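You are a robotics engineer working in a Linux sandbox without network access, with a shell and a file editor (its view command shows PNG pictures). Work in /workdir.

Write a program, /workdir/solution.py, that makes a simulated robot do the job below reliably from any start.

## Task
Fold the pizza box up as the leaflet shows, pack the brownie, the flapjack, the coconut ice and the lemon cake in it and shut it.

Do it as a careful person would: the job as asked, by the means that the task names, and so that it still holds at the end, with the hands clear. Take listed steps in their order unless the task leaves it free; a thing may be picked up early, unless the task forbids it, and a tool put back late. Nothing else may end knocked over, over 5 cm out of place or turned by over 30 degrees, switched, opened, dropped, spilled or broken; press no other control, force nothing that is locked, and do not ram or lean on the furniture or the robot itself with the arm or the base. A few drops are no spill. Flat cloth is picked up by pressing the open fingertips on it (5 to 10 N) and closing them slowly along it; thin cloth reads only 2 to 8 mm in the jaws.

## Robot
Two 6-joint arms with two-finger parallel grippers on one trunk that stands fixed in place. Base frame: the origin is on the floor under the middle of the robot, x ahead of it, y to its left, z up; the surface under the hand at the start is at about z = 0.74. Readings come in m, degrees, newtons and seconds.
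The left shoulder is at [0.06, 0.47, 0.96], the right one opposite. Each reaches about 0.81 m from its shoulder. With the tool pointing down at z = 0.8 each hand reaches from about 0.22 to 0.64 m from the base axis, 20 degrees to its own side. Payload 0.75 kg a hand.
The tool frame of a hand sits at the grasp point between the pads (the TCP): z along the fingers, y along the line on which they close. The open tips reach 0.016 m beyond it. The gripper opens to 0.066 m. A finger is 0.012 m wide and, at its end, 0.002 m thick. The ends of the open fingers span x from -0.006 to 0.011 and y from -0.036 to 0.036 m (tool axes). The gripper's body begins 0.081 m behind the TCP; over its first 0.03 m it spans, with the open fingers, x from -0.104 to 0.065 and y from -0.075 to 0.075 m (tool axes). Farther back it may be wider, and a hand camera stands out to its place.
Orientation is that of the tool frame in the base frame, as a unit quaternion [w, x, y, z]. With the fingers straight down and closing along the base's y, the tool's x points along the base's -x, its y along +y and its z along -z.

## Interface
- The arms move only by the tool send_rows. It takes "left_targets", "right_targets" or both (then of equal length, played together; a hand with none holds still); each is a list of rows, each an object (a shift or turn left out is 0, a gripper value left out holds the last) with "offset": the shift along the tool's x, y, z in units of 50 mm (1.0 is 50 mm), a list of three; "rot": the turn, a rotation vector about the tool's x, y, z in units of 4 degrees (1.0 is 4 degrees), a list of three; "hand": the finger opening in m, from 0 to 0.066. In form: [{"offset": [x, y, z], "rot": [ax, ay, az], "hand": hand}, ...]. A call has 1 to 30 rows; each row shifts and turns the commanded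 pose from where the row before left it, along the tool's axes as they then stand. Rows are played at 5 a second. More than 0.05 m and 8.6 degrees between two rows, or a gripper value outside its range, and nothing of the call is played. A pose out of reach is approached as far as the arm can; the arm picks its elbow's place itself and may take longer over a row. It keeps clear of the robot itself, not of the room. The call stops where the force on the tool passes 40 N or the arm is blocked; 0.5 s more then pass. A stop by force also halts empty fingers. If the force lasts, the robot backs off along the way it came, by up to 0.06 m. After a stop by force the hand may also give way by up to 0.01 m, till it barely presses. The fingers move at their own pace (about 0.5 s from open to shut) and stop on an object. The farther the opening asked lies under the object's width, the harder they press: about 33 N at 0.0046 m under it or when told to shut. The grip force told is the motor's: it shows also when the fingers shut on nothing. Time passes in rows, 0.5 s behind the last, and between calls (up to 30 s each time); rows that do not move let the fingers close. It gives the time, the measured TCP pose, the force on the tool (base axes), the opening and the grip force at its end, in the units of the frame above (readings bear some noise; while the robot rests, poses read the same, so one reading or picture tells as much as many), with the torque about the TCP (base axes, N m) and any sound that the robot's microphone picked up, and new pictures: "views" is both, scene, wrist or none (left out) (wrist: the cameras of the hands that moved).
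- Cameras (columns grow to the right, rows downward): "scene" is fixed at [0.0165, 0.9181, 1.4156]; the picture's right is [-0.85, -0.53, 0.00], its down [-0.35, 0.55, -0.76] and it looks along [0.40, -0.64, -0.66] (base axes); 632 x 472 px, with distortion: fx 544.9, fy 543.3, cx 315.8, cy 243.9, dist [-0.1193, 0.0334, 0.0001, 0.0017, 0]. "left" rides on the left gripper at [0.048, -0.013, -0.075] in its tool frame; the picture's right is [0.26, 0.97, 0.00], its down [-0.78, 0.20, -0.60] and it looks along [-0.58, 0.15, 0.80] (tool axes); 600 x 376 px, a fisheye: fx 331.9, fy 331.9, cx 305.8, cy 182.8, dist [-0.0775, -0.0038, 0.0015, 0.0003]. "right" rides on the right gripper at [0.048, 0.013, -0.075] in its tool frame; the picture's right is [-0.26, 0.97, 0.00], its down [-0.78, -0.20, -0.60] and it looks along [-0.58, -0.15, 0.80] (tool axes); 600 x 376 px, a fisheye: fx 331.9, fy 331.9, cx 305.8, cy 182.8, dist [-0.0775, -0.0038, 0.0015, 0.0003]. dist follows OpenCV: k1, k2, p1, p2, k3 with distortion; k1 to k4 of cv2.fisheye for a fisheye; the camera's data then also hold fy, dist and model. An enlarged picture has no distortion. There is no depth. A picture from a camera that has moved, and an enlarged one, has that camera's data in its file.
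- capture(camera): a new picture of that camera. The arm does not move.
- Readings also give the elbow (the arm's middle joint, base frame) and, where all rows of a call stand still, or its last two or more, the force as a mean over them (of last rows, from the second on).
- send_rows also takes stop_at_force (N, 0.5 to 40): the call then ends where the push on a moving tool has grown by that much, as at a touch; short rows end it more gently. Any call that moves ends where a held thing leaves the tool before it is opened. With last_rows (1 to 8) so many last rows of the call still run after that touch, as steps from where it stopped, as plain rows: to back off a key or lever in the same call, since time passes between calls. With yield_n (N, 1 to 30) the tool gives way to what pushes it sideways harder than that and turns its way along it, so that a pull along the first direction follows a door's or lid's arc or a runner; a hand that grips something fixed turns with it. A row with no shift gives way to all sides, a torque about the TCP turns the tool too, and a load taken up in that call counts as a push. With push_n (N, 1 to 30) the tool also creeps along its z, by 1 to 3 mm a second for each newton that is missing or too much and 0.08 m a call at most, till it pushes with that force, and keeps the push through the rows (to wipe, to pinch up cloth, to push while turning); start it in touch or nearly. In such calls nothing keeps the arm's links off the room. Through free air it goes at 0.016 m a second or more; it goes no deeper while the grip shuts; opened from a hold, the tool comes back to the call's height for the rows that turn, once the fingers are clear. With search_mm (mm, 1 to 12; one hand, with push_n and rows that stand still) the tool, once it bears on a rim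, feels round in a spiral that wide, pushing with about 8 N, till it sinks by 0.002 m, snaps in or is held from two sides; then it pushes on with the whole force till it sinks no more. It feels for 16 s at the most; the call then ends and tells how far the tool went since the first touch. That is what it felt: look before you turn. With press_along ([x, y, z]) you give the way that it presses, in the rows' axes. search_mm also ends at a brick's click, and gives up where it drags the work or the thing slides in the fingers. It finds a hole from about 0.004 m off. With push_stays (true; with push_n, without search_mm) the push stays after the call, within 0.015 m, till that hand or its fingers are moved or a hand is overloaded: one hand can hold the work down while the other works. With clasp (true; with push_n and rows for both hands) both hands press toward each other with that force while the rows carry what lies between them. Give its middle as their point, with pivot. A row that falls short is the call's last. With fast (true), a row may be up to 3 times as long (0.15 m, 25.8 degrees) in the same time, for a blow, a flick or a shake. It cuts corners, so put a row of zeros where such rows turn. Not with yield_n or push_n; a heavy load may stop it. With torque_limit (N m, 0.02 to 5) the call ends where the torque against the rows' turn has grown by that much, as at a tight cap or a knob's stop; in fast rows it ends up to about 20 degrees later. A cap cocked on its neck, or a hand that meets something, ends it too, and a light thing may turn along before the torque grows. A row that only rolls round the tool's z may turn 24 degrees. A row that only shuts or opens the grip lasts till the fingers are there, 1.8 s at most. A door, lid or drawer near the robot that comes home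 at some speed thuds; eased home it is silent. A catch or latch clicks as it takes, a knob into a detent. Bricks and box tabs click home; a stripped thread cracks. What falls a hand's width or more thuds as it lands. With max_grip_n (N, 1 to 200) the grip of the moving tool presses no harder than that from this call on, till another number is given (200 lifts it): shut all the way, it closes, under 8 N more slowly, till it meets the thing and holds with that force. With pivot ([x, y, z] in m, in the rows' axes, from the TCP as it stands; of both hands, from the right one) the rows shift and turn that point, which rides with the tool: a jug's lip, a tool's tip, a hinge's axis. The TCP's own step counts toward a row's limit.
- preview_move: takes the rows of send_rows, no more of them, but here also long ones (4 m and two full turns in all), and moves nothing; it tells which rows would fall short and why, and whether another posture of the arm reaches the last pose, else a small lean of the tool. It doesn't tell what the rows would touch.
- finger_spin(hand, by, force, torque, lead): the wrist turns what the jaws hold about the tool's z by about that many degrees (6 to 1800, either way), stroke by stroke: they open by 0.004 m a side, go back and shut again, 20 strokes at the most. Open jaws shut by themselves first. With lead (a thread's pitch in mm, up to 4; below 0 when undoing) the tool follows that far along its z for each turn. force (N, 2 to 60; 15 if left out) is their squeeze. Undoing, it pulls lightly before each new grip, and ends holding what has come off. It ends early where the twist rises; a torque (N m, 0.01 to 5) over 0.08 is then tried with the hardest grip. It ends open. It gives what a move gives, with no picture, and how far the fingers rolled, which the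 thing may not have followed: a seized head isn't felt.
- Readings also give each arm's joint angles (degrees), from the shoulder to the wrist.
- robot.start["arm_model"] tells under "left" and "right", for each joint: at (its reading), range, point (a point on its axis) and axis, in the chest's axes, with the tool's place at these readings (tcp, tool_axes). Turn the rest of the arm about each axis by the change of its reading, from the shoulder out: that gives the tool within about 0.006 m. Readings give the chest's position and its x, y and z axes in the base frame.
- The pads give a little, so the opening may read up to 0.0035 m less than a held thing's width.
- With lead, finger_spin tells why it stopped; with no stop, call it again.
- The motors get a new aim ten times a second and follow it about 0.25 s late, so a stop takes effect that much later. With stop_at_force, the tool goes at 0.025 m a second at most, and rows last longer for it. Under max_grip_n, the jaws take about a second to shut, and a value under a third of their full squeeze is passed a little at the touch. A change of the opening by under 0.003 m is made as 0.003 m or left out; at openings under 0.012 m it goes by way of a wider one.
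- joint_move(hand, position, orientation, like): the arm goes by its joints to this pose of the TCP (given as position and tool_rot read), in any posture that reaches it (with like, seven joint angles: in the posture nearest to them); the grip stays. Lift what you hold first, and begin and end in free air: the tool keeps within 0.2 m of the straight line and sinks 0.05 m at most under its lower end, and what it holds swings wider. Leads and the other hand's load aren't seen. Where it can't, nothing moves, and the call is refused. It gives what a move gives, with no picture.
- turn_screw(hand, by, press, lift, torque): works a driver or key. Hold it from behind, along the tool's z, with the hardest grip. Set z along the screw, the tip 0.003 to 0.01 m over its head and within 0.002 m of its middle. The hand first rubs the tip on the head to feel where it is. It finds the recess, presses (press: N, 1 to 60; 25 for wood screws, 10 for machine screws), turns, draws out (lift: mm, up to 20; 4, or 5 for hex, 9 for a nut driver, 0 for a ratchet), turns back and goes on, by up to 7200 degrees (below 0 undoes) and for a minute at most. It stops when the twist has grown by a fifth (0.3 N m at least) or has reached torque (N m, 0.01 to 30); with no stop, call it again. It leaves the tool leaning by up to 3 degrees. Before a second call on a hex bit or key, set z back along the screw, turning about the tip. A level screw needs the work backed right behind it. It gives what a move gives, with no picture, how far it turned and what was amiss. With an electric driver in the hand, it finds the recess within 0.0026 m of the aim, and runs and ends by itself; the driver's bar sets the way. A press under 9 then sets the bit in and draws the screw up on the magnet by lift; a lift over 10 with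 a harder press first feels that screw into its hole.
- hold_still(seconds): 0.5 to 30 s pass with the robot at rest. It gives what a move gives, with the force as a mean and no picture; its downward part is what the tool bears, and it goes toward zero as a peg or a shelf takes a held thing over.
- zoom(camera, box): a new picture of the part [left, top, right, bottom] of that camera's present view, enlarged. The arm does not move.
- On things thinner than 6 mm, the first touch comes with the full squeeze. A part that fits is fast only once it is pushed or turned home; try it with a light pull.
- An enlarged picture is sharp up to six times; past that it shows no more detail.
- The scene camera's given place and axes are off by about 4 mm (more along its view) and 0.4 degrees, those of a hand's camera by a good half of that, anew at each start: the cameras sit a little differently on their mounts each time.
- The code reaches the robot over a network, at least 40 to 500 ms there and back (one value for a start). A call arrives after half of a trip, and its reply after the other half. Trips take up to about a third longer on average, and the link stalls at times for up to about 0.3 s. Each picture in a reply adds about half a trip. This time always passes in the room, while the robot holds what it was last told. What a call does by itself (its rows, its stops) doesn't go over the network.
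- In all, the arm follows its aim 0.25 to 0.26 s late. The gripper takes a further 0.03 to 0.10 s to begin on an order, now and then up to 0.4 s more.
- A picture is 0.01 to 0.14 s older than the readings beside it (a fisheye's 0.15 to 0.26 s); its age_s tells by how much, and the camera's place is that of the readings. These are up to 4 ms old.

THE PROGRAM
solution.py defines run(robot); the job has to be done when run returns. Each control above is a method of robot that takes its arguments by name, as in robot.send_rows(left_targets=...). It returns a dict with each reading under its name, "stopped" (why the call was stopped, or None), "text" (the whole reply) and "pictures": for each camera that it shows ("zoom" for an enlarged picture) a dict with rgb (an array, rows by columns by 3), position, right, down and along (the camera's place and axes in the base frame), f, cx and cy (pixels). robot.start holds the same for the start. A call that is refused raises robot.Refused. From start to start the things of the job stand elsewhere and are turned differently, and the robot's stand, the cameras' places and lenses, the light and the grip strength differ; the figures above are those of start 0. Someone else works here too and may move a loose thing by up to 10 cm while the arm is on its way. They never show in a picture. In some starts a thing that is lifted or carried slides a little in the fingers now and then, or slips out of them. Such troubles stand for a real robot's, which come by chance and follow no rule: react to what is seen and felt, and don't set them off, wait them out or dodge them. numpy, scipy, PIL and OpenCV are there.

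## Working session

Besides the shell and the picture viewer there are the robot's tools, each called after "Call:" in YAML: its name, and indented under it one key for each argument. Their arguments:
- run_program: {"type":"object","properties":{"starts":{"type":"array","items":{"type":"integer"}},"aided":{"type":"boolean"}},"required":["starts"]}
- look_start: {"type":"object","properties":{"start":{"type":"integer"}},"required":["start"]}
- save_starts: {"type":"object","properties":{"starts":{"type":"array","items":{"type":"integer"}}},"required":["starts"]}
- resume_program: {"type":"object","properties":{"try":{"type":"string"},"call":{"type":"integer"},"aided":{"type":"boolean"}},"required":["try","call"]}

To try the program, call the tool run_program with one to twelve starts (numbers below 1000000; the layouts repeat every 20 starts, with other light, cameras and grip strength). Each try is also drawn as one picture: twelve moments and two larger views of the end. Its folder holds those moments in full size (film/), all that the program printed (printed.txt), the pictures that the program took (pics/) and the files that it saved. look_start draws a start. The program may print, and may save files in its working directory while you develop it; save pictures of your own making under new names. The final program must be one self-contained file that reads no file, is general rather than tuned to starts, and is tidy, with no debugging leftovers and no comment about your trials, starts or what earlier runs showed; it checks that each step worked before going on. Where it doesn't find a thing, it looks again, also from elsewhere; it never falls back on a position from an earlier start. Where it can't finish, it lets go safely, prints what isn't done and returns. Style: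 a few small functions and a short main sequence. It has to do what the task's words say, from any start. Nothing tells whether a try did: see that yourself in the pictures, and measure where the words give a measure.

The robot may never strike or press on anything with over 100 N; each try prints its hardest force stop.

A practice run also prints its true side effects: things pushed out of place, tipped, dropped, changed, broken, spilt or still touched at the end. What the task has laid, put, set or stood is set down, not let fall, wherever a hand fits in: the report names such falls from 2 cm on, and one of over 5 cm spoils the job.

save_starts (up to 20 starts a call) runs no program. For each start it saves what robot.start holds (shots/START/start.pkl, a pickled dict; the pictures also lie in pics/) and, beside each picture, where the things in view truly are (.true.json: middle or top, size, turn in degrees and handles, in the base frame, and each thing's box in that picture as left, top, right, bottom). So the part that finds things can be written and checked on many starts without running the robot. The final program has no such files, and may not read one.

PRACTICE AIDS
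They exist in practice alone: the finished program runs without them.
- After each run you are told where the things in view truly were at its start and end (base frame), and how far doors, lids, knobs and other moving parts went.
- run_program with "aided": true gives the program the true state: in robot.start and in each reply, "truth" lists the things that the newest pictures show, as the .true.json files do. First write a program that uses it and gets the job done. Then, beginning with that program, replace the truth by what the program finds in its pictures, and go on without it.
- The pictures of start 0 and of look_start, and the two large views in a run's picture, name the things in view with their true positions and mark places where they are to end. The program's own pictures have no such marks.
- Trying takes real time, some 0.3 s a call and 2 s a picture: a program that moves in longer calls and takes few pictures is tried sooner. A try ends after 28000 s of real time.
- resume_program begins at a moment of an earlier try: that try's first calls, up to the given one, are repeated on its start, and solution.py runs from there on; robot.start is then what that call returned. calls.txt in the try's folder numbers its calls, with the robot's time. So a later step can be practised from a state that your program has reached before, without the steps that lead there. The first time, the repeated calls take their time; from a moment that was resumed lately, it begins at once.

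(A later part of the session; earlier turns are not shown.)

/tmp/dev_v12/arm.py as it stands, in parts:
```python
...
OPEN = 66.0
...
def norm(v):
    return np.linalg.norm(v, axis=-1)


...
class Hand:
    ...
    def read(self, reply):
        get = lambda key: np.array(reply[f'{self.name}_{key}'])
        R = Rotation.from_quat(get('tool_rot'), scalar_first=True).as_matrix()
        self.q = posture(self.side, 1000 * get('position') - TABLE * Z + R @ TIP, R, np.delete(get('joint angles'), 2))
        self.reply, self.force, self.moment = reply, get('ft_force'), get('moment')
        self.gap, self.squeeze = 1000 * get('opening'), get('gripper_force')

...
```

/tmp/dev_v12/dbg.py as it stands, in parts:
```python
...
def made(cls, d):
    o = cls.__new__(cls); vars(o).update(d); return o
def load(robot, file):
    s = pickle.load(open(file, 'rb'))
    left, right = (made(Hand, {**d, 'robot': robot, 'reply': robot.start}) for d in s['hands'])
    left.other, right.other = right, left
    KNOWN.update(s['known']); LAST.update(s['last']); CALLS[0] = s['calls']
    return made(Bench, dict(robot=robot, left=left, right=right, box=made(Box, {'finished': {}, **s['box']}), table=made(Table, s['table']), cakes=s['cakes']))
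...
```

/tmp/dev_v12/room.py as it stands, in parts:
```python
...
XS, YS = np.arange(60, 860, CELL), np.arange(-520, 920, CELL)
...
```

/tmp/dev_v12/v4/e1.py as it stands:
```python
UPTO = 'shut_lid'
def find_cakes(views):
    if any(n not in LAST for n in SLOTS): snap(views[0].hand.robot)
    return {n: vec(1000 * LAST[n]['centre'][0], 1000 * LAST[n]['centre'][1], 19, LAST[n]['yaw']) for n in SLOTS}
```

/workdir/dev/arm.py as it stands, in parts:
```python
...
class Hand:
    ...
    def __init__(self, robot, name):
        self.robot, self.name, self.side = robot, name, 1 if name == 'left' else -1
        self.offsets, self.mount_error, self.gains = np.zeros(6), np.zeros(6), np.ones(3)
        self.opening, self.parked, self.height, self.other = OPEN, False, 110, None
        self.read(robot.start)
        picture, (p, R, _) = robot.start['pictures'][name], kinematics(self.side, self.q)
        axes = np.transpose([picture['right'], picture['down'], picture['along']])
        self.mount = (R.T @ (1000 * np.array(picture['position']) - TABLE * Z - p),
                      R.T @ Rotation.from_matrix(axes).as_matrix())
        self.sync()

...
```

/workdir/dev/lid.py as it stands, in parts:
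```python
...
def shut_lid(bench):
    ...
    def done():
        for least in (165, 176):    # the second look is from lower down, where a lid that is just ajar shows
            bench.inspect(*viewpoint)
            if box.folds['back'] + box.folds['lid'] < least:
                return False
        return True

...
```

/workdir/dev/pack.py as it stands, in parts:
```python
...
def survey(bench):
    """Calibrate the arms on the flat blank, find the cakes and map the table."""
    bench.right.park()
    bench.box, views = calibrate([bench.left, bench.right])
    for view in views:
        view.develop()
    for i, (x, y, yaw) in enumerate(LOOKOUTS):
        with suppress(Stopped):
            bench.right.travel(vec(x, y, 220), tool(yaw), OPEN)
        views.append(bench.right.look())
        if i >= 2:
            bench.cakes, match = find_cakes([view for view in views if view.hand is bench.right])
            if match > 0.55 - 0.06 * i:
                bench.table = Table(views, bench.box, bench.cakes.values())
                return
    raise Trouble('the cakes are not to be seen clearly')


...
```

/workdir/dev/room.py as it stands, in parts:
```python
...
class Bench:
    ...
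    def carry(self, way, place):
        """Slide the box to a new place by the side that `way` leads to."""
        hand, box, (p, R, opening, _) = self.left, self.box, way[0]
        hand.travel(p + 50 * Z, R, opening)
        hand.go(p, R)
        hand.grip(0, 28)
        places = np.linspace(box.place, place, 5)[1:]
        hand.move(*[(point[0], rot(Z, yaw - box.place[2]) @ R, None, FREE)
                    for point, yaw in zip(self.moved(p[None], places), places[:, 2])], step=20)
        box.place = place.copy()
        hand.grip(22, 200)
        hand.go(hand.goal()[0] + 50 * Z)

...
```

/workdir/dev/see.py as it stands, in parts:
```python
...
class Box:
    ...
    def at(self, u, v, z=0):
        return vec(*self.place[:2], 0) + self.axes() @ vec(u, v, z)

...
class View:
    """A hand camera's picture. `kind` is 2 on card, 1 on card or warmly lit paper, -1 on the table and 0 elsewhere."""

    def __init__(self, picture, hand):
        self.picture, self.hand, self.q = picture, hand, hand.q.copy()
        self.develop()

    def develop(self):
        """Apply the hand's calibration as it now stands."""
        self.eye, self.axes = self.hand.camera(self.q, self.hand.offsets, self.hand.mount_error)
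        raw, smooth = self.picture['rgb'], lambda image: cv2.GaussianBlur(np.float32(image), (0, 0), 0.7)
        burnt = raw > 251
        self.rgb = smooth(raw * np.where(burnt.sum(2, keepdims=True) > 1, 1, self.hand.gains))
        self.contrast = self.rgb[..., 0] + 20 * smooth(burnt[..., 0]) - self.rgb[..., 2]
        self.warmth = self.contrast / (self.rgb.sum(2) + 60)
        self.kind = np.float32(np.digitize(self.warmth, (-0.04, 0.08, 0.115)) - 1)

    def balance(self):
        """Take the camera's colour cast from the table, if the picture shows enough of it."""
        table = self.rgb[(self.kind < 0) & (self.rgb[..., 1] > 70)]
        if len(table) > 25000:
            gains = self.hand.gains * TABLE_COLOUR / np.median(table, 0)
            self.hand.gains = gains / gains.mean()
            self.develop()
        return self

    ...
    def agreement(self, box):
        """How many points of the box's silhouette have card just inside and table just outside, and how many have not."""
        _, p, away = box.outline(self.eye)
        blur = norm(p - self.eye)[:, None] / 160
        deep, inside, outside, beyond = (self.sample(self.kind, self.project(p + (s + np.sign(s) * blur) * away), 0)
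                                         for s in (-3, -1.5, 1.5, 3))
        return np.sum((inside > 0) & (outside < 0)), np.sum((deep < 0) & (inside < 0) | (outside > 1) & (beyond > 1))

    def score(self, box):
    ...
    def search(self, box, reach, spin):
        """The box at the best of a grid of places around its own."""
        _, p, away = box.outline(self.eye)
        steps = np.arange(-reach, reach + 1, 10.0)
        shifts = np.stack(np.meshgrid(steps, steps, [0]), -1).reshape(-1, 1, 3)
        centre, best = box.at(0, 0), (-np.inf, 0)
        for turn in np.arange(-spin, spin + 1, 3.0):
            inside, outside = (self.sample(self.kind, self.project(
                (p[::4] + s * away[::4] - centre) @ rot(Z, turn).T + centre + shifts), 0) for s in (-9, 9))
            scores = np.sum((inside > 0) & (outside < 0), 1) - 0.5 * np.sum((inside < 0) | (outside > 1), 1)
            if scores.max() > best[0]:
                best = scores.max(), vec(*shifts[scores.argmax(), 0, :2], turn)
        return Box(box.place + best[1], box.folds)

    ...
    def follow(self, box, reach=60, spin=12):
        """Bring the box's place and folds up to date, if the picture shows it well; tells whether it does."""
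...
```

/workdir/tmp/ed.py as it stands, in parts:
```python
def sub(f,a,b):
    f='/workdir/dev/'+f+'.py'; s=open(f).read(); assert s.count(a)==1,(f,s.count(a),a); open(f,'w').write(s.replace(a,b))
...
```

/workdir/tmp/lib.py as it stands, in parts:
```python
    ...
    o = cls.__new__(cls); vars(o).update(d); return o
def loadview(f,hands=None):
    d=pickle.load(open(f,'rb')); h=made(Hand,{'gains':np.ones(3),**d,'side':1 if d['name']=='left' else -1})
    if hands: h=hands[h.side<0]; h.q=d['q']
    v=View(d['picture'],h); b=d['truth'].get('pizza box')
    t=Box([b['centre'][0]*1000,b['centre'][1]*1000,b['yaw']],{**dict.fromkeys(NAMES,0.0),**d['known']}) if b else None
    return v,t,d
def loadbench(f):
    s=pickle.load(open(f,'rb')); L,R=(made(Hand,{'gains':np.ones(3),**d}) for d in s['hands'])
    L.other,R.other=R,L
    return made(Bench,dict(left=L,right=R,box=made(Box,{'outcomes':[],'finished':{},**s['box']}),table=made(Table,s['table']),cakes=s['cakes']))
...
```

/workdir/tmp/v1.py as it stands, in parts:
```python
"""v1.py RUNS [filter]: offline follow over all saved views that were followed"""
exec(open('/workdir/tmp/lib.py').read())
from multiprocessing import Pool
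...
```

View /workdir/tmp/a.png

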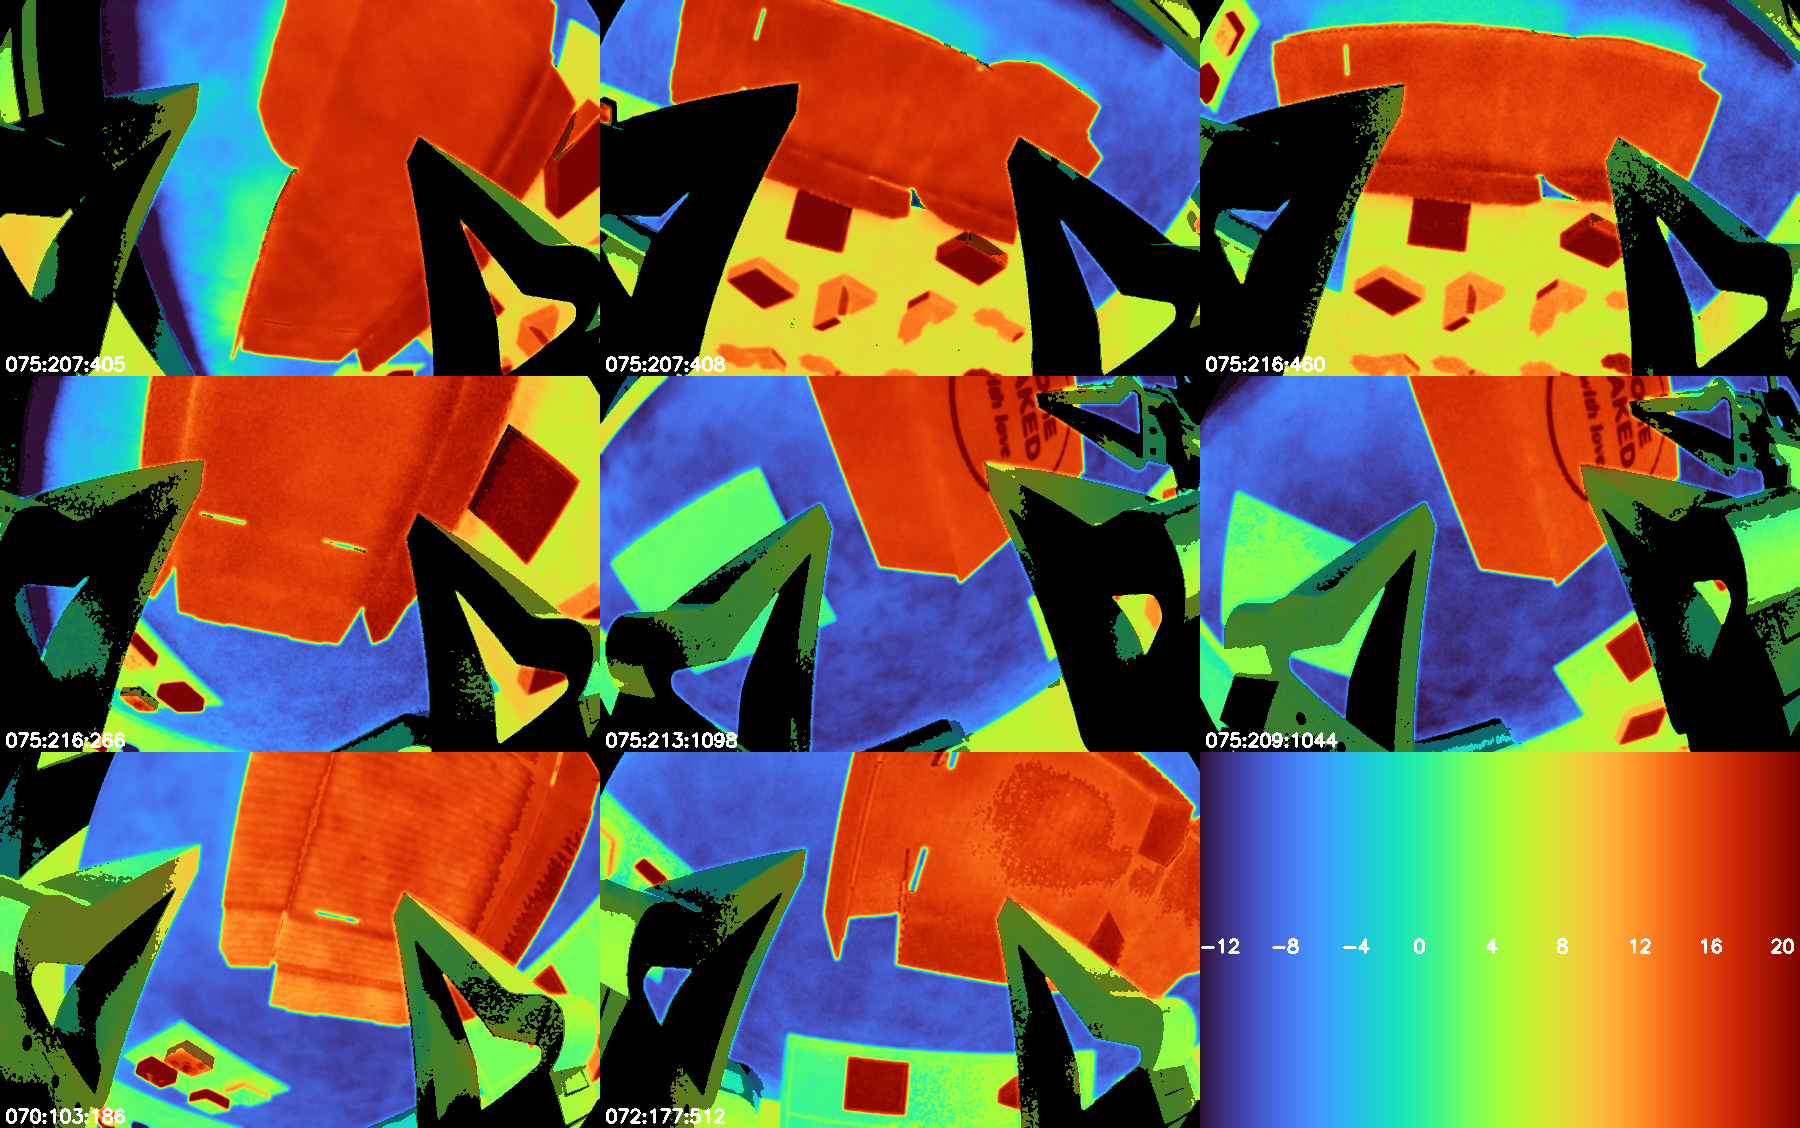

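```bash
cd /workdir && cat > tmp/e.py <<'EOF'
from ed import *
sub('see','''"""A hand camera's picture. `kind` is 2 on card, 1 on card or warmly lit paper, -1 on the table and 0 elsewhere."""''',
 '''"""A hand camera's picture. `kind` is 2 on card and -2 on the table, 1 or -1 where it may be one of them, else 0."""''')
sub('see',"self.kind = np.float32(np.digitize(self.warmth, (-0.04, 0.08, 0.115)) - 1)",
"""self.kind = np.float32(np.digitize(self.warmth, (-0.04, 0.025, 0.08, 0.115)) - 2)
        self.kind[(self.kind == -1) & (abs(self.rgb[..., 1] - 130) > 60)] = 0""")
sub('see',"table = self.rgb[(self.kind < 0) &","table = self.rgb[(self.kind < -1) &")
sub('see',"""        return np.sum((inside > 0) & (outside < 0)), np.sum((deep < 0) & (inside < 0) | (outside > 1) & (beyond > 1))
""","""        on_table = (self.hand.table_end - self.eye[0]) * (self.eye[2] - p[:, 2]) > (p[:, 0] - self.eye[0]) * self.eye[2]
        return np.sum((inside > 0) & (outside < 0)), np.sum((deep < -1) & (inside < -1) | (outside > 1) & (beyond > 1) & on_table)
""")
sub('see',"np.sum((inside < 0) | (outside > 1), 1)","np.sum((inside < -1) | (outside > 1), 1)")
sub('arm',"        self.opening, self.parked, self.height, self.other = OPEN, False, 110, None\n","        self.opening, self.parked, self.height, self.other, self.table_end = OPEN, False, 110, None, 1000\n")
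sub('pack',"""bench.cakes.values())
                return""","""bench.cakes.values())
                bench.left.table_end = bench.right.table_end = np.interp(bench.box.place[1], YS, bench.table.far)
                return""")
EOF
cd tmp && python3 e.py && cd .. && python3 - <<'EOF'
s=open('/workdir/tmp/lib.py').read()
s=s.replace("h=made(Hand,{'gains':np.ones(3),**d,'side'","h=made(Hand,{'gains':np.ones(3),'table_end':table_end(f),**d,'side'")
s=s.replace("def loadview(","""def table_end(f):
    try: s=pickle.load(open(os.path.dirname(f)+'/ck_survey.pkl','rb'))
    except Exception: return 1000
    return np.interp(s['box']['place'][1],YS,s['table']['far'])
def loadview(""")
s=s.replace("L,R=(made(Hand,{'gains':np.ones(3),**d})","L,R=(made(Hand,{'gains':np.ones(3),'table_end':table_end(f),**d})")
open('/workdir/tmp/lib.py','w').write(s)
s=open('/workdir/dev/dbg.py').read()
s=s.replace("made(Hand, {**d, 'robot'","made(Hand, {'table_end': np.interp(250, YS, s['table']['far']), **d, 'robot'")
open('/workdir/dev/dbg.py','w').write(s)
EOF
cat > tmp/v3.py <<'EOF'
import pickle,numpy as np
for r in pickle.load(open('/workdir/tmp/v1.pkl','rb')):
    if not r['ok'] or np.linalg.norm(r['e'][:2])>7 or r['fe']: print(r['tag'],r['stage'],int(r['was']),int(r['ok']),*r['n'],r['e'].round(),r['fe'],r['prior'].round())
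EOF
python3 tmp/v1.py 075 'not was or i%9==0'; python3 tmp/v3.py; python3 tmp/v2.py 075:213:1098 075:209:1044 075:207:405 075:216:460
```

```text
fold_sides 37 ok 37 rejected good 0 accepted bad 0 rms [1.1 1.9 0.5]
fold_ears 11 ok 11 rejected good 0 accepted bad 0 rms [1.5 1.6 0.3]
lock_front 5 ok 5 rejected good 0 accepted bad 0 rms [2.  1.3 0.6]
fold_lid 48 ok 48 rejected good 0 accepted bad 0 rms [1.6 1.4 0.5]
raise_lid 3 ok 3 rejected good 0 accepted bad 0 rms [2.  2.1 0.4]
pack 13 ok 13 rejected good 0 accepted bad 0 rms [2.1 1.4 0.4]
shut_lid 12 ok 9 rejected good 0 accepted bad 3 rms [6.2 2.9 0.4]
fold_front 13 ok 13 rejected good 0 accepted bad 0 rms [1.5 1.2 0.5]
075:201:666 fold_lid 1 1 174 12 [-3.  0. -1.] {'F': -9} [-6.  1. -1.]
075:204:1075 shut_lid 0 0 27 73 [ 8. 80. -0.] {'B': 16, 'lid': 67} [ 5. 75.  1.]
075:204:1091 shut_lid 0 0 27 71 [10. 80.  1.] {'B': 16, 'lid': 67, 'fl': -10} [ 6. 75.  2.]
075:204:1107 shut_lid 0 0 25 67 [ 6. 75.  0.] {'B': 16, 'lid': 63, 'fl': -11} [ 6. 69.  2.]
075:204:1116 shut_lid 1 1 178 0 [-9.  7.  0.] {} [ 9. 87.  3.]
075:208:513 lock_front 1 1 230 0 [-1. -1. -0.] {'I': 9} [ 2. -1. -0.]
075:209:1044 shut_lid 1 1 80 1 [9. 1. 0.] {} [-1.  2.  0.]
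075:211:288 fold_ears 1 1 189 0 [ 0.  3. -0.] {'nb': -10} [ 1.  2. -0.]
075:213:1098 shut_lid 1 1 63 5 [12. -3.  0.] {} [2. 1. 0.]
075:216:484 fold_lid 0 1 150 2 [-0. -2.  1.] {'nw': -8} [1. 0. 1.]
```

View /workdir/tmp/a.png

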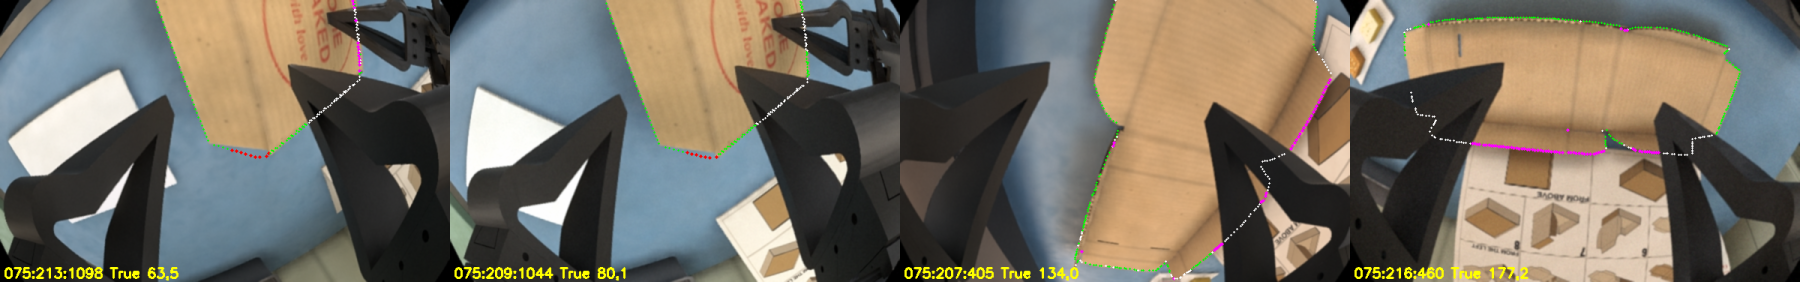

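```bash
cd /workdir && time python3 tmp/v1.py 070,072 'not was or i%5==0'; python3 tmp/v3.py
```

```text
fold_sides 59 ok 59 rejected good 0 accepted bad 0 rms [0.8 1.4 0.5]
fold_front 69 ok 69 rejected good 0 accepted bad 0 rms [1.  0.9 0.5]
lock_front 23 ok 23 rejected good 0 accepted bad 0 rms [1.5 1.3 0.5]
fold_lid 85 ok 85 rejected good 0 accepted bad 0 rms [1.1 0.9 0.5]
fold_ears 37 ok 37 rejected good 0 accepted bad 0 rms [1.2 1.4 0.5]
pack 39 ok 39 rejected good 0 accepted bad 0 rms [1.7 1.4 0.4]
shut_lid 14 ok 12 rejected good 1 accepted bad 2 rms [7.  2.8 0.5]
raise_lid 13 ok 13 rejected good 0 accepted bad 0 rms [1.5 1.4 0.4]
070:122:1031 shut_lid 0 1 75 15 [-20.   9.   0.] {'F': -14, 'T': 19, 'lid': -25, 'fl': -14} [-2.  1.  0.]
070:127:510 fold_front 1 1 101 1 [-0.  1. -0.] {'F': -8} [-2. -4.  0.]
070:132:255 fold_ears 1 1 182 0 [1. 2. 0.] {'nb': -14} [1. 1. 0.]
070:133:1015 shut_lid 1 1 78 5 [13. -2.  0.] {} [ 0. -0.  0.]
070:136:1064 shut_lid 0 0 78 25 [-1.  7.  0.] {'F': -11, 'T': 11, 'lid': -29} [-2. -1. -0.]
072:160:500 fold_front 1 1 103 0 [ 0. -0. -0.] {'I': 8} [-0.  0. -0.]
072:160:700 fold_lid 1 1 177 21 [-1.  0. -1.] {'fb': 10} [17. -1.  1.]
072:160:760 fold_lid 1 1 158 22 [ 1. -0. -1.] {'T': -9, 'I': -11} [ 1. -0. -1.]
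072:160:797 fold_lid 0 1 174 28 [ 1.  0. -1.] {'T': 9} [-0. -0. -1.]
072:162:985 shut_lid 1 1 165 0 [-1.  1. -0.] {'lid': -10, 'fl': -27} [-1.  7. -1.]
072:174:450 fold_front 1 1 100 0 [-2. -1. -1.] {'I': 9} [-2. -0. -1.]
072:177:1020 shut_lid 1 1 179 0 [-0.  2. -0.] {'lid': -9, 'fl': -28} [2. 7. 1.]
072:179:1086 shut_lid 0 0 11 26 [36. 63. -0.] {'B': -24, 'lid': 50} [36. 63. -1.]
real	1m18.016s
user	2m30.370s
sys	0m0.432s
```

```bash
cd /workdir && cat > tmp/s1.py <<'EOF'
exec(open('/workdir/tmp/lib.py').read())
for d in sorted(glob.glob('/workdir/runs/07[1256789]_start*/ck_shut_lid.pkl')):
    b=loadbench(d); f=sorted(glob.glob(os.path.dirname(d)+'/view*'))[-2:]
    out=[]
    v,t,s=loadview(f[0]); box=made(Box,{'outcomes':[],'finished':{},**s['box']})
    for g in f:
        v=loadview(g)[0]; ok=v.follow(box); out.append(f"{int(ok)} {box.folds['back']:.0f}+{box.folds['lid']:.0f}={box.folds['back']+box.folds['lid']:.1f} fl{box.folds['flap']:.0f} z{v.eye[2]:.0f}")
    print(d[14:26],f"was {b.box.folds['back']+b.box.folds['lid']:.1f}",*out,sep=' | ')
EOF
python3 tmp/s1.py
```

```text
071_start140 | was 177.5 | 1 89+93=182.0 fl86 z359 | 1 90+93=183.1 fl86 z212
071_start144 | was 177.4 | 1 90+85=175.2 fl58 z361 | 1 90+88=177.1 fl58 z215
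071_start145 | was 181.5 | 1 89+85=174.7 fl58 z359 | 1 90+87=176.7 fl58 z214
071_start147 | was 178.0 | 1 90+93=182.9 fl86 z361 | 1 90+93=183.3 fl86 z213
071_start148 | was 183.9 | 1 89+93=182.3 fl86 z358 | 1 90+93=183.3 fl86 z212
071_start149 | was 177.3 | 1 90+85=174.6 fl58 z363 | 1 90+88=177.7 fl58 z213
071_start151 | was 177.3 | 1 90+84=174.7 fl58 z361 | 1 91+87=177.4 fl58 z214
071_start154 | was 183.3 | 1 90+93=182.8 fl86 z362 | 1 91+93=183.9 fl86 z213
071_start156 | was 182.0 | 1 90+92=182.2 fl30 z366 | 1 90+92=182.0 fl30 z221
071_start159 | was 178.1 | 1 90+85=175.3 fl58 z363 | 1 91+88=178.1 fl58 z216
072_start160 | was 177.8 | 1 90+93=183.0 fl86 z359 | 1 91+93=184.1 fl86 z213
072_start161 | was 181.6 | 1 90+85=174.2 fl58 z362 | 1 89+87=176.8 fl58 z216
072_start162 | was 182.8 | 1 90+84=174.8 fl58 z366 | 1 90+87=177.4 fl58 z217
072_start163 | was 183.9 | 1 90+93=182.5 fl86 z367 | 1 91+93=184.2 fl86 z222
072_start165 | was 176.8 | 1 90+85=174.7 fl58 z361 | 1 90+87=176.8 fl58 z220
072_start166 | was 182.2 | 1 89+93=182.2 fl86 z359 | 1 90+93=182.8 fl86 z215
072_start172 | was 182.1 | 1 90+91=181.0 fl30 z359 | 1 89+91=180.5 fl30 z211
072_start175 | was 182.2 | 1 90+85=174.5 fl58 z360 | 1 90+87=177.2 fl58 z214
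072_start177 | was 177.3 | 1 90+85=174.8 fl58 z363 | 1 90+87=177.3 fl58 z217
072_start178 | was 182.3 | 1 89+93=182.3 fl86 z364 | 1 89+93=182.4 fl86 z217
072_start179 | was 177.8 | 1 89+93=182.4 fl86 z360 | 1 90+93=183.1 fl86 z214
075_start201 | was 181.0 | 1 90+92=181.7 fl30 z362 | 1 89+92=181.2 fl30 z215
075_start208 | was 177.5 | 1 90+85=174.9 fl58 z360 | 1 90+87=177.4 fl58 z214
075_start209 | was 177.5 | 1 90+93=182.5 fl86 z364 | 1 90+93=183.1 fl86 z219
075_start210 | was 177.6 | 1 90+85=174.8 fl58 z356 | 1 91+87=177.6 fl58 z212
075_start211 | was 182.1 | 1 90+92=182.3 fl31 z359 | 1 90+92=182.2 fl31 z215
075_start212 | was 182.8 | 1 89+93=181.8 fl86 z365 | 1 90+93=182.8 fl86 z218
075_start213 | was 183.0 | 1 90+93=182.7 fl86 z359 | 1 91+93=183.8 fl86 z217
075_start214 | was 178.3 | 1 91+84=175.1 fl58 z363 | 1 91+87=178.0 fl58 z217
```

```bash
cd /workdir && cat > tmp/e.py <<'EOF'
from ed import *
sub('room','''        """Slide the box to a new place by the side that `way` leads to."""''','''        """Slide the box to a new place by the side that `way` leads to, ending with a pull that draws the side upright."""''')
sub('room',"        places = np.linspace(box.place, place, 5)[1:]\n","        places = np.r_[np.linspace(box.place, place - 0.06 * (p - box.at(0, 0, p[2])), 5)[1:], [place]]\n")
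sub('lid',"for least in (165, 176):","for least in (165, 175):")
EOF
cd tmp && python3 e.py && cd ..
cat dev/e1.py; ./mk.sh dbg e1
```

```text
UPTO = 'shut_lid'; FAIL_TUCK = (); DROPS = {}; SKIP_PRESS = {}
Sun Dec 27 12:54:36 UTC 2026
```

Call:
run_program:
  starts: [204,207,213,215,216,179,220,221,222,223,225,226]
  aided: true

```text
start 204: the program ran to its end; ended at 1639 s after 1098 calls; force stops 0; side effects: none; picture: runs/076_start204/film.png
truly, at the start (base frame, m): pizza box middle [0.412, 0.158, 0.741], turned -8.0 degrees; brownie middle [0.534, -0.253, 0.759], turned -173.0 degrees; pizza box inside top [0.412, 0.159, 0.743], turned -8.0 degrees; flapjack middle [0.619, -0.243, 0.759], turned -172.0 degrees; coconut ice middle [0.522, -0.154, 0.759], turned -170.0 degrees; lemon cake middle [0.607, -0.143, 0.759], turned -173.0 degrees; square cake slab middle [0.57, -0.198, 0.744], turned -173.0 degrees; pizza box left front ear middle [0.284, 0.057, 0.741], turned to -0.0 degrees (shut 90.0, open 0.0); pizza box front wall middle [0.395, 0.041, 0.741], turned to -0.0 degrees (shut 90.0, open 0.0); pizza box wall top middle [0.391, 0.013, 0.741], turned to -0.0 degrees (shut 90.0, open 0.0); pizza box left side middle [0.301, 0.174, 0.741], turned to 0.0 degrees (shut 90.0, open 0.0); pizza box inner wall middle [0.387, -0.015, 0.741], turned to 0.0 degrees (shut 90.0, open 0.0); pizza box right front ear middle [0.506, 0.025, 0.741], turned to -0.0 degrees (shut 90.0, open 0.0); pizza box left back ear middle [0.318, 0.289, 0.741], turned to 0.0 degrees (shut 90.0, open 0.0); pizza box right side middle [0.523, 0.141, 0.741], turned to 0.0 degrees (shut 90.0, open 0.0); pizza box back wall middle [0.429, 0.274, 0.741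], turned to -0.0 degrees (shut 90.0, open 0.0)
truly, at the end (base frame, m): pizza box middle [0.357, 0.03, 0.741], turned -6.0 degrees; pizza box inside top [0.357, 0.032, 0.743], turned -6.0 degrees; pizza box wall top middle [0.347, -0.058, 0.793], turned to 75.5 degrees (shut 90.0, open 0.0); pizza box back wall middle [0.367, 0.122, 0.767], turned to 87.7 degrees (shut 90.0, open 0.0); pizza box front wall middle [0.347, -0.061, 0.767], turned to 89.7 degrees (shut 90.0, open 0.0); pizza box inner wall middle [0.348, -0.054, 0.769], turned to 103.8 degrees (shut 90.0, open 0.0); square cake slab middle [0.57, -0.198, 0.744], turned -173.0 degrees; pizza box left lid wing middle [0.278, 0.043, 0.77], turned to 94.8 degrees (shut 90.0, open 0.0); feeding bottle middle [0.54, -0.73, 0.793], turned -90.0 degrees
truly, parts that move: pizza box left front ear turns from 90 (shut) to 0 (open) degrees: -0 at the start, -9.9 to 142 on the way, 89.6 at the end; pizza box front wall turns from 90 (shut) to 0 (open) degrees: -0 at the start, -1.9 to 91 on the way, 89.7 at the end; pizza box wall top turns from 90 (shut) to 0 (open) degrees: -0 at the start, -0.3 to 80.4 on the way, 75.5 at the end; pizza box left side turns from 90 (shut) to 0 (open) degrees: 0 at the start, 0 to 139.4 on the way, 89.7 at the end; pizza box inner wall turns from 90 (shut) to 0 (open) degrees: 0 at the start, -0.3 to 147.5 on the way, 103.8 at the end; pizza box right front ear turns from 90 (shut) to 0 (open) degrees: -0 at the start, -7.7 to 140.9 on the way, 89.6 at the end; pizza box left back ear turns from 90 (shut) to 0 (open) degrees: 0 at the start, -9.9 to 162.9 on the way, 89.5 at the end; pizza box right side turns from 90 (shut) to 0 (open) degrees: 0 at the start, 0 to 137.9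 on the way, 89.5 at the end

start 207: the program ran to its end; ended at 1790 s after 1118 calls; force stops 0; side effects: none; picture: runs/076_start207/film.png
truly, at the start (base frame, m): pizza box middle [0.321, 0.216, 0.741], turned 16.0 degrees; brownie middle [0.452, -0.176, 0.759], turned 170.0 degrees; pizza box inside top [0.321, 0.218, 0.743], turned 16.0 degrees; flapjack middle [0.537, -0.19, 0.759], turned 172.0 degrees; coconut ice middle [0.468, -0.077, 0.759], turned 174.0 degrees; lemon cake middle [0.553, -0.091, 0.759], turned 171.0 degrees; pizza box right side middle [0.429, 0.248, 0.741], turned to 0.0 degrees (shut 90.0, open 0.0); leaflet middle [0.6, 0.313, 0.873], turned -93.0 degrees; pizza box right front ear middle [0.462, 0.135, 0.741], turned to -0.0 degrees (shut 90.0, open 0.0); pizza box front wall middle [0.354, 0.104, 0.741], turned to -0.0 degrees (shut 90.0, open 0.0); pizza box right back ear middle [0.396, 0.36, 0.741], turned to 0.0 degrees (shut 90.0, open 0.0); pizza box back wall middle [0.289, 0.329, 0.741], turned to -0.0 degrees (shut 90.0, open 0.0); pizza box wall top middle [0.362, 0.076, 0.741], turned to -0.0 degrees (shut 90.0, open 0.0); pizza box left side middle [0.214, 0.185, 0.741], turned to 0.0 degrees (shut 90.0, open 0.0); pizza box left front ear middle [0.247, 0.072, 0.741], turned to -0.0 degrees (shut 90.0, open 0.0); pizza box inner wall middle [0.37, 0.049, 0.741], turned to 0.0 degrees (shut 90.0, open 0.0)
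truly, at the end (base frame, m): pizza box middle [0.311, 0.064, 0.741], turned -9.0 degrees; pizza box inside top [0.311, 0.065, 0.743], turned -9.0 degrees; feeding bottle middle [0.44, -0.68, 0.793], turned -90.0 degrees; pizza box back wall middle [0.325, 0.155, 0.767], turned to 87.8 degrees (shut 90.0, open 0.0); leaflet middle [0.601, 0.313, 0.873], turned -93.0 degrees; square cake slab middle [0.503, -0.134, 0.744], turned 171.0 degrees; pizza box wall top middle [0.297, -0.024, 0.794], turned to 73.7 degrees (shut 90.0, open 0.0); pizza box lid middle [0.312, 0.07, 0.79], turned to 94.1 degrees (shut 90.0, open 0.0); pizza box left lid wing middle [0.232, 0.08, 0.77], turned to 95.6 degrees (shut 90.0, open 0.0); pizza box front wall middle [0.297, -0.027, 0.767], turned to 89.8 degrees (shut 90.0, open 0.0); pizza box left side middle [0.225, 0.077, 0.767], turned to 89.6 degrees (shut 90.0, open 0.0); pizza box inner wall middle [0.298, -0.021, 0.769], turned to 106.1 degrees (shut 90.0, open 0.0); feeding bottle middle [0.44, -0.77, 0.793], turned -110.0 degrees
truly, parts that move: pizza box right side turns from 90 (shut) to 0 (open) degrees: 0 at the start, 0 to 134.6 on the way, 89.6 at the end; pizza box right front ear turns from 90 (shut) to 0 (open) degrees: -0 at the start, -1.6 to 142 on the way, 89.6 at the end; pizza box front wall turns from 90 (shut) to 0 (open) degrees: -0 at the start, -2.2 to 92.4 on the way, 89.8 at the end; pizza box right back ear turns from 90 (shut) to 0 (open) degrees: 0 at the start, -1.3 to 163.7 on the way, 90.6 at the end; pizza box back wall turns from 90 (shut) to 0 (open) degrees: -0 at the start, -1.3 to 90.7 on the way, 87.8 at the end; pizza box wall top turns from 90 (shut) to 0 (open) degrees: -0 at the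 start, -0.2 to 79.7 on the way, 73.7 at the end; pizza box left side turns from 90 (shut) to 0 (open) degrees: 0 at the start, 0 to 138.9 on the way, 89.6 at the end; pizza box left front ear turns from 90 (shut) to 0 (open) degrees: -0 at the start, -9 to 141.9 on the way, 89.6 at the end

start 213: the program ran to its end; ended at 1649 s after 987 calls; force stops 0; side effects: none; picture: runs/076_start213/film.png
truly, at the start (base frame, m): pizza box middle [0.369, 0.204, 0.741], turned -5.0 degrees; brownie middle [0.419, -0.168, 0.759], turned -9.0 degrees; pizza box inside top [0.369, 0.206, 0.743], turned -5.0 degrees; flapjack middle [0.334, -0.155, 0.759], turned -8.0 degrees; coconut ice middle [0.403, -0.267, 0.759], turned -6.0 degrees; lemon cake middle [0.318, -0.253, 0.759], turned -9.0 degrees; square cake slab middle [0.369, -0.211, 0.744], turned -9.0 degrees; pizza box front wall middle [0.359, 0.087, 0.741], turned to -0.0 degrees (shut 90.0, open 0.0); pizza box wall top middle [0.357, 0.058, 0.741], turned to -0.0 degrees (shut 90.0, open 0.0); pizza box left front ear middle [0.247, 0.097, 0.741], turned to -0.0 degrees (shut 90.0, open 0.0); pizza box left side middle [0.257, 0.214, 0.741], turned to 0.0 degrees (shut 90.0, open 0.0); pizza box inner wall middle [0.354, 0.03, 0.741], turned to 0.0 degrees (shut 90.0, open 0.0); pizza box right front ear middle [0.471, 0.077, 0.741], turned to -0.0 degrees (shut 90.0, open 0.0); pizza box right side middle [0.481, 0.194, 0.741], turned to 0.0 degrees (shut 90.0, open 0.0); pizza box back wall middle [0.379, 0.321, 0.741], turned to -0.0 degrees (shut 90.0, open 0.0); pizza box left back ear middle [0.268, 0.33, 0.741], turned to 0.0 degrees (shut 90.0, open 0.0)
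truly, at the end (base frame, m): pizza box middle [0.321, 0.059, 0.741], turned -10.0 degrees; square cake slab middle [0.369, -0.211, 0.744], turned -9.0 degrees; pizza box back wall middle [0.336, 0.151, 0.767], turned to 87.2 degrees (shut 90.0, open 0.0); feeding bottle middle [0.49, -0.68, 0.793], turned -90.0 degrees; pizza box lid middle [0.322, 0.067, 0.798], turned to 89.0 degrees (shut 90.0, open 0.0); pizza box left lid wing middle [0.241, 0.076, 0.779], turned to 92.0 degrees (shut 90.0, open 0.0); pizza box wall top middle [0.306, -0.028, 0.793], turned to 77.6 degrees (shut 90.0, open 0.0); pizza box left side middle [0.235, 0.074, 0.767], turned to 88.9 degrees (shut 90.0, open 0.0); pizza box front wall middle [0.305, -0.031, 0.767], turned to 89.6 degrees (shut 90.0, open 0.0); pizza box lid flap middle [0.307, -0.02, 0.783], turned to 89.8 degrees (shut 90.0, open 0.0); pizza box inner wall middle [0.306, -0.024, 0.769], turned to 101.4 degrees (shut 90.0, open 0.0); leaflet middle [0.677, 0.286, 0.873], turned -85.0 degrees
truly, parts that move: pizza box front wall turns from 90 (shut) to 0 (open) degrees: -0 at the start, -1.4 to 90.6 on the way, 89.6 at the end; pizza box wall top turns from 90 (shut) to 0 (open) degrees: -0 at the start, -0.2 to 80.5 on the way, 77.6 at the end; pizza box left front ear turns from 90 (shut) to 0 (open) degrees: -0 at the start, -5.3 to 141.2 on the way, 89.6 at the end; pizza box left side turns from 90 (shut) to 0 (open) degrees: 0 at the start, 0 to 137.1 on the way, 88.9 at the end; pizza box inner wall turns from 90 (shut) to 0 (open) degrees: 0 at the start, -0.3 to 145 on the way, 101.4 at the end; pizza box right front ear turns from 90 (shut) to 0 (open) degrees: -0 at the start, -3.3 to 141.7 on the way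, 89.6 at the end; pizza box right side turns from 90 (shut) to 0 (open) degrees: 0 at the start, 0 to 136.4 on the way, 88.9 at the end; pizza box back wall turns from 90 (shut) to 0 (open) degrees: -0 at the start, -0.8 to 90.7 on the way, 87.2 at the end

start 215: the program ran to its end; ended at 1732 s after 1084 calls; force stops 2, the hardest at 42 N; side effects: pz coconut broken; coconut ice was let fall 2 cm into its place; picture: runs/076_start215/film.png
truly, at the start (base frame, m): pizza box middle [0.295, 0.323, 0.741], turned -2.0 degrees; brownie middle [0.407, -0.15, 0.759], turned -137.0 degrees; pizza box inside top [0.295, 0.325, 0.743], turned -2.0 degrees; flapjack middle [0.469, -0.091, 0.759], turned -136.0 degrees; coconut ice middle [0.338, -0.077, 0.759], turned -133.0 degrees; lemon cake middle [0.401, -0.018, 0.759], turned -137.0 degrees; pizza box right side middle [0.407, 0.32, 0.741], turned to 0.0 degrees (shut 90.0, open 0.0); pizza box right back ear middle [0.41, 0.437, 0.741], turned to 0.0 degrees (shut 90.0, open 0.0); pizza box back wall middle [0.298, 0.44, 0.741], turned to -0.0 degrees (shut 90.0, open 0.0); pizza box right front ear middle [0.404, 0.203, 0.741], turned to -0.0 degrees (shut 90.0, open 0.0); pizza box front wall middle [0.292, 0.206, 0.741], turned to -0.0 degrees (shut 90.0, open 0.0); leaflet middle [0.628, 0.344, 0.873], turned -98.0 degrees; pizza box wall top middle [0.291, 0.177, 0.741], turned to -0.0 degrees (shut 90.0, open 0.0); pizza box left side middle [0.183, 0.326, 0.741], turned to 0.0 degrees (shut 90.0, open 0.0); pizza box inner wall middle [0.29, 0.149, 0.741], turned to 0.0 degrees (shut 90.0, open 0.0); pizza box right lid wing middle [0.403, 0.553, 0.741], turned to 0.0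 degrees (shut 90.0, open 0.0)
truly, at the end (base frame, m): pizza box middle [0.298, 0.109, 0.741], turned -23.0 degrees; feeding bottle middle [0.44, -0.58, 0.793], turned -90.0 degrees; pizza box back wall middle [0.334, 0.194, 0.767], turned to 87.7 degrees (shut 90.0, open 0.0); feeding bottle middle [0.44, -0.67, 0.793], turned -110.0 degrees; pizza box left lid wing middle [0.224, 0.145, 0.77], turned to 88.0 degrees (shut 90.0, open 0.0); pizza box left side middle [0.218, 0.143, 0.767], turned to 89.5 degrees (shut 90.0, open 0.0); pizza box lid middle [0.301, 0.115, 0.79], turned to 94.1 degrees (shut 90.0, open 0.0); leaflet middle [0.628, 0.344, 0.873], turned -98.0 degrees; square cake slab middle [0.404, -0.084, 0.744], turned -137.0 degrees; pizza box right lid wing middle [0.374, 0.081, 0.77], turned to 93.3 degrees (shut 90.0, open 0.0); feeding bottle middle [0.44, -0.76, 0.793], turned -70.0 degrees; pizza box right side middle [0.378, 0.075, 0.767], turned to 89.6 degrees (shut 90.0, open 0.0); pizza box wall top middle [0.263, 0.028, 0.793], turned to 75.1 degrees (shut 90.0, open 0.0)
truly, parts that move: pizza box right side turns from 90 (shut) to 0 (open) degrees: 0 at the start, 0 to 136.9 on the way, 89.6 at the end; pizza box right back ear turns from 90 (shut) to 0 (open) degrees: 0 at the start, -4.9 to 163.2 on the way, 89.8 at the end; pizza box back wall turns from 90 (shut) to 0 (open) degrees: -0 at the start, -1.1 to 90.7 on the way, 87.7 at the end; pizza box right front ear turns from 90 (shut) to 0 (open) degrees: -0 at the start, -4.9 to 139.3 on the way, 89.6 at the end; pizza box front wall turns from 90 (shut) to 0 (open) degrees: -0 at the start, -1.1 to 93.3 on the way, 89.7 at the end; pizza box wall top turns from 90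 (shut) to 0 (open) degrees: -0 at the start, -0.3 to 80 on the way, 75.1 at the end; pizza box left side turns from 90 (shut) to 0 (open) degrees: 0 at the start, 0 to 139.1 on the way, 89.5 at the end; pizza box inner wall turns from 90 (shut) to 0 (open) degrees: 0 at the start, 0 to 147 on the way, 104.1 at the end

start 216: the program ran to its end; ended at 1977 s after 1019 calls; force stops 1, the hardest at 42 N; side effects: none; picture: runs/076_start216/film.png
truly, at the start (base frame, m): pizza box middle [0.255, 0.065, 0.741], turned -6.0 degrees; brownie middle [0.355, -0.319, 0.759], turned -131.0 degrees; pizza box inside top [0.255, 0.067, 0.743], turned -6.0 degrees; flapjack middle [0.411, -0.254, 0.759], turned -130.0 degrees; coconut ice middle [0.279, -0.254, 0.759], turned -127.0 degrees; lemon cake middle [0.336, -0.188, 0.759], turned -131.0 degrees; pizza box front wall middle [0.242, -0.051, 0.741], turned to -0.0 degrees (shut 90.0, open 0.0); pizza box wall top middle [0.239, -0.08, 0.741], turned to -0.0 degrees (shut 90.0, open 0.0); pizza box right front ear middle [0.354, -0.063, 0.741], turned to -0.0 degrees (shut 90.0, open 0.0); pizza box inner wall middle [0.236, -0.108, 0.741], turned to 0.0 degrees (shut 90.0, open 0.0); pizza box right side middle [0.366, 0.053, 0.741], turned to 0.0 degrees (shut 90.0, open 0.0); pizza box left side middle [0.143, 0.078, 0.741], turned to -0.0 degrees (shut 90.0, open 0.0); pizza box back wall middle [0.267, 0.182, 0.741], turned to -0.0 degrees (shut 90.0, open 0.0); pizza box right back ear middle [0.379, 0.169, 0.741], turned to 0.0 degrees (shut 90.0, open 0.0); square cake slab middle [0.345, -0.254, 0.744], turned -131.0 degrees; pizza box left back ear middle [0.156, 0.194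, 0.741], turned to 0.0 degrees (shut 90.0, open 0.0)
truly, at the end (base frame, m): pizza box middle [0.323, 0.045, 0.741], turned -1.0 degrees; pizza box inside top [0.323, 0.046, 0.743], turned -1.0 degrees; square cake slab middle [0.345, -0.254, 0.744], turned -131.0 degrees; pizza box back wall middle [0.325, 0.137, 0.767], turned to 87.7 degrees (shut 90.0, open 0.0); leaflet middle [0.597, 0.265, 0.873], turned -83.0 degrees; feeding bottle middle [0.44, -0.73, 0.793], turned -90.0 degrees; pizza box wall top middle [0.321, -0.044, 0.793], turned to 75.2 degrees (shut 90.0, open 0.0); pizza box front wall middle [0.321, -0.047, 0.767], turned to 89.7 degrees (shut 90.0, open 0.0); pizza box inner wall middle [0.321, -0.04, 0.769], turned to 104.3 degrees (shut 90.0, open 0.0); pizza box lid flap middle [0.321, -0.036, 0.768], turned to 85.8 degrees (shut 90.0, open 0.0); pizza box lid middle [0.323, 0.052, 0.791], turned to 93.3 degrees (shut 90.0, open 0.0); pizza box left lid wing middle [0.244, 0.05, 0.771], turned to 98.7 degrees (shut 90.0, open 0.0)
truly, parts that move: pizza box front wall turns from 90 (shut) to 0 (open) degrees: -0 at the start, -3.5 to 90.5 on the way, 89.7 at the end; pizza box wall top turns from 90 (shut) to 0 (open) degrees: -0 at the start, -0.2 to 80.7 on the way, 75.2 at the end; pizza box right front ear turns from 90 (shut) to 0 (open) degrees: -0 at the start, -9.7 to 141.8 on the way, 89.6 at the end; pizza box inner wall turns from 90 (shut) to 0 (open) degrees: 0 at the start, -0.1 to 154.8 on the way, 104.3 at the end; pizza box right side turns from 90 (shut) to 0 (open) degrees: 0 at the start, 0 to 139.3 on the way, 89.4 at the end; pizza box left side turns from 90 (shut) to 0 (open) degrees: -0 at the start, -0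 to 138.7 on the way, 89.4 at the end; pizza box back wall turns from 90 (shut) to 0 (open) degrees: -0 at the start, -0.6 to 90.7 on the way, 87.7 at the end; pizza box right back ear turns from 90 (shut) to 0 (open) degrees: 0 at the start, -9.7 to 162.8 on the way, 89.9 at the end

start 179: the program ran to its end; ended at 1798 s after 1062 calls; force stops 0; side effects: none; picture: runs/076_start179/film.png
truly, at the start (base frame, m): pizza box middle [0.308, 0.185, 0.741], turned 0.0 degrees; brownie middle [0.427, -0.08, 0.759], turned 60.0 degrees; pizza box inside top [0.308, 0.187, 0.743], turned 0.0 degrees; flapjack middle [0.385, -0.155, 0.759], turned 62.0 degrees; coconut ice middle [0.514, -0.129, 0.759], turned 64.0 degrees; lemon cake middle [0.472, -0.204, 0.759], turned 61.0 degrees; pizza box front wall middle [0.308, 0.068, 0.741], turned to -0.0 degrees (shut 90.0, open 0.0); pizza box wall top middle [0.308, 0.039, 0.741], turned to -0.0 degrees (shut 90.0, open 0.0); pizza box inner wall middle [0.308, 0.01, 0.741], turned to 0.0 degrees (shut 90.0, open 0.0); pizza box right front ear middle [0.42, 0.068, 0.741], turned to -0.0 degrees (shut 90.0, open 0.0); pizza box right side middle [0.42, 0.185, 0.741], turned to 0.0 degrees (shut 90.0, open 0.0); pizza box left front ear middle [0.196, 0.067, 0.741], turned to -0.0 degrees (shut 90.0, open 0.0); pizza box left side middle [0.196, 0.185, 0.741], turned to 0.0 degrees (shut 90.0, open 0.0); square cake slab middle [0.45, -0.142, 0.744], turned 61.0 degrees; pizza box back wall middle [0.308, 0.302, 0.741], turned to -0.0 degrees (shut 90.0, open 0.0); pizza box right back ear middle [0.42, 0.302, 0.741], turned to 0.0 degrees (shut 90.0, open 0.0)
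truly, at the end (base frame, m): pizza box middle [0.329, 0.061, 0.741], turned -31.0 degrees; pizza box inside top [0.33, 0.062, 0.743], turned -31.0 degrees; feeding bottle middle [0.44, -0.68, 0.793], turned -90.0 degrees; square cake slab middle [0.45, -0.142, 0.744], turned 61.0 degrees; pizza box back wall middle [0.376, 0.14, 0.767], turned to 87.7 degrees (shut 90.0, open 0.0); pizza box left lid wing middle [0.26, 0.107, 0.769], turned to 88.6 degrees (shut 90.0, open 0.0); pizza box left side middle [0.254, 0.105, 0.767], turned to 89.6 degrees (shut 90.0, open 0.0); pizza box lid middle [0.332, 0.067, 0.789], turned to 94.4 degrees (shut 90.0, open 0.0); pizza box wall top middle [0.283, -0.015, 0.793], turned to 76.3 degrees (shut 90.0, open 0.0); feeding bottle middle [0.44, -0.77, 0.793], turned -110.0 degrees; pizza box front wall middle [0.282, -0.018, 0.767], turned to 89.6 degrees (shut 90.0, open 0.0); pizza box inner wall middle [0.285, -0.012, 0.769], turned to 102.8 degrees (shut 90.0, open 0.0)
truly, parts that move: pizza box front wall turns from 90 (shut) to 0 (open) degrees: -0 at the start, -1.3 to 92.7 on the way, 89.6 at the end; pizza box wall top turns from 90 (shut) to 0 (open) degrees: -0 at the start, -0.3 to 79.9 on the way, 76.3 at the end; pizza box inner wall turns from 90 (shut) to 0 (open) degrees: 0 at the start, -0.1 to 146 on the way, 102.8 at the end; pizza box right front ear turns from 90 (shut) to 0 (open) degrees: -0 at the start, -10.6 to 138.9 on the way, 89.6 at the end; pizza box right side turns from 90 (shut) to 0 (open) degrees: 0 at the start, 0 to 139.7 on the way, 89.6 at the end; pizza box left front ear turns from 90 (shut) to 0 (open) degrees: -0 at the start, -3.4 to 142.6 on the way, 89.6 at the end; pizza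 box left side turns from 90 (shut) to 0 (open) degrees: 0 at the start, 0 to 134.6 on the way, 89.6 at the end; pizza box back wall turns from 90 (shut) to 0 (open) degrees: -0 at the start, -1.2 to 90.7 on the way, 87.7 at the end

start 220: the program ran to its end; ended at 1590 s after 1045 calls; force stops 2, the hardest at 42 N; side effects: none; picture: runs/076_start220/film.png
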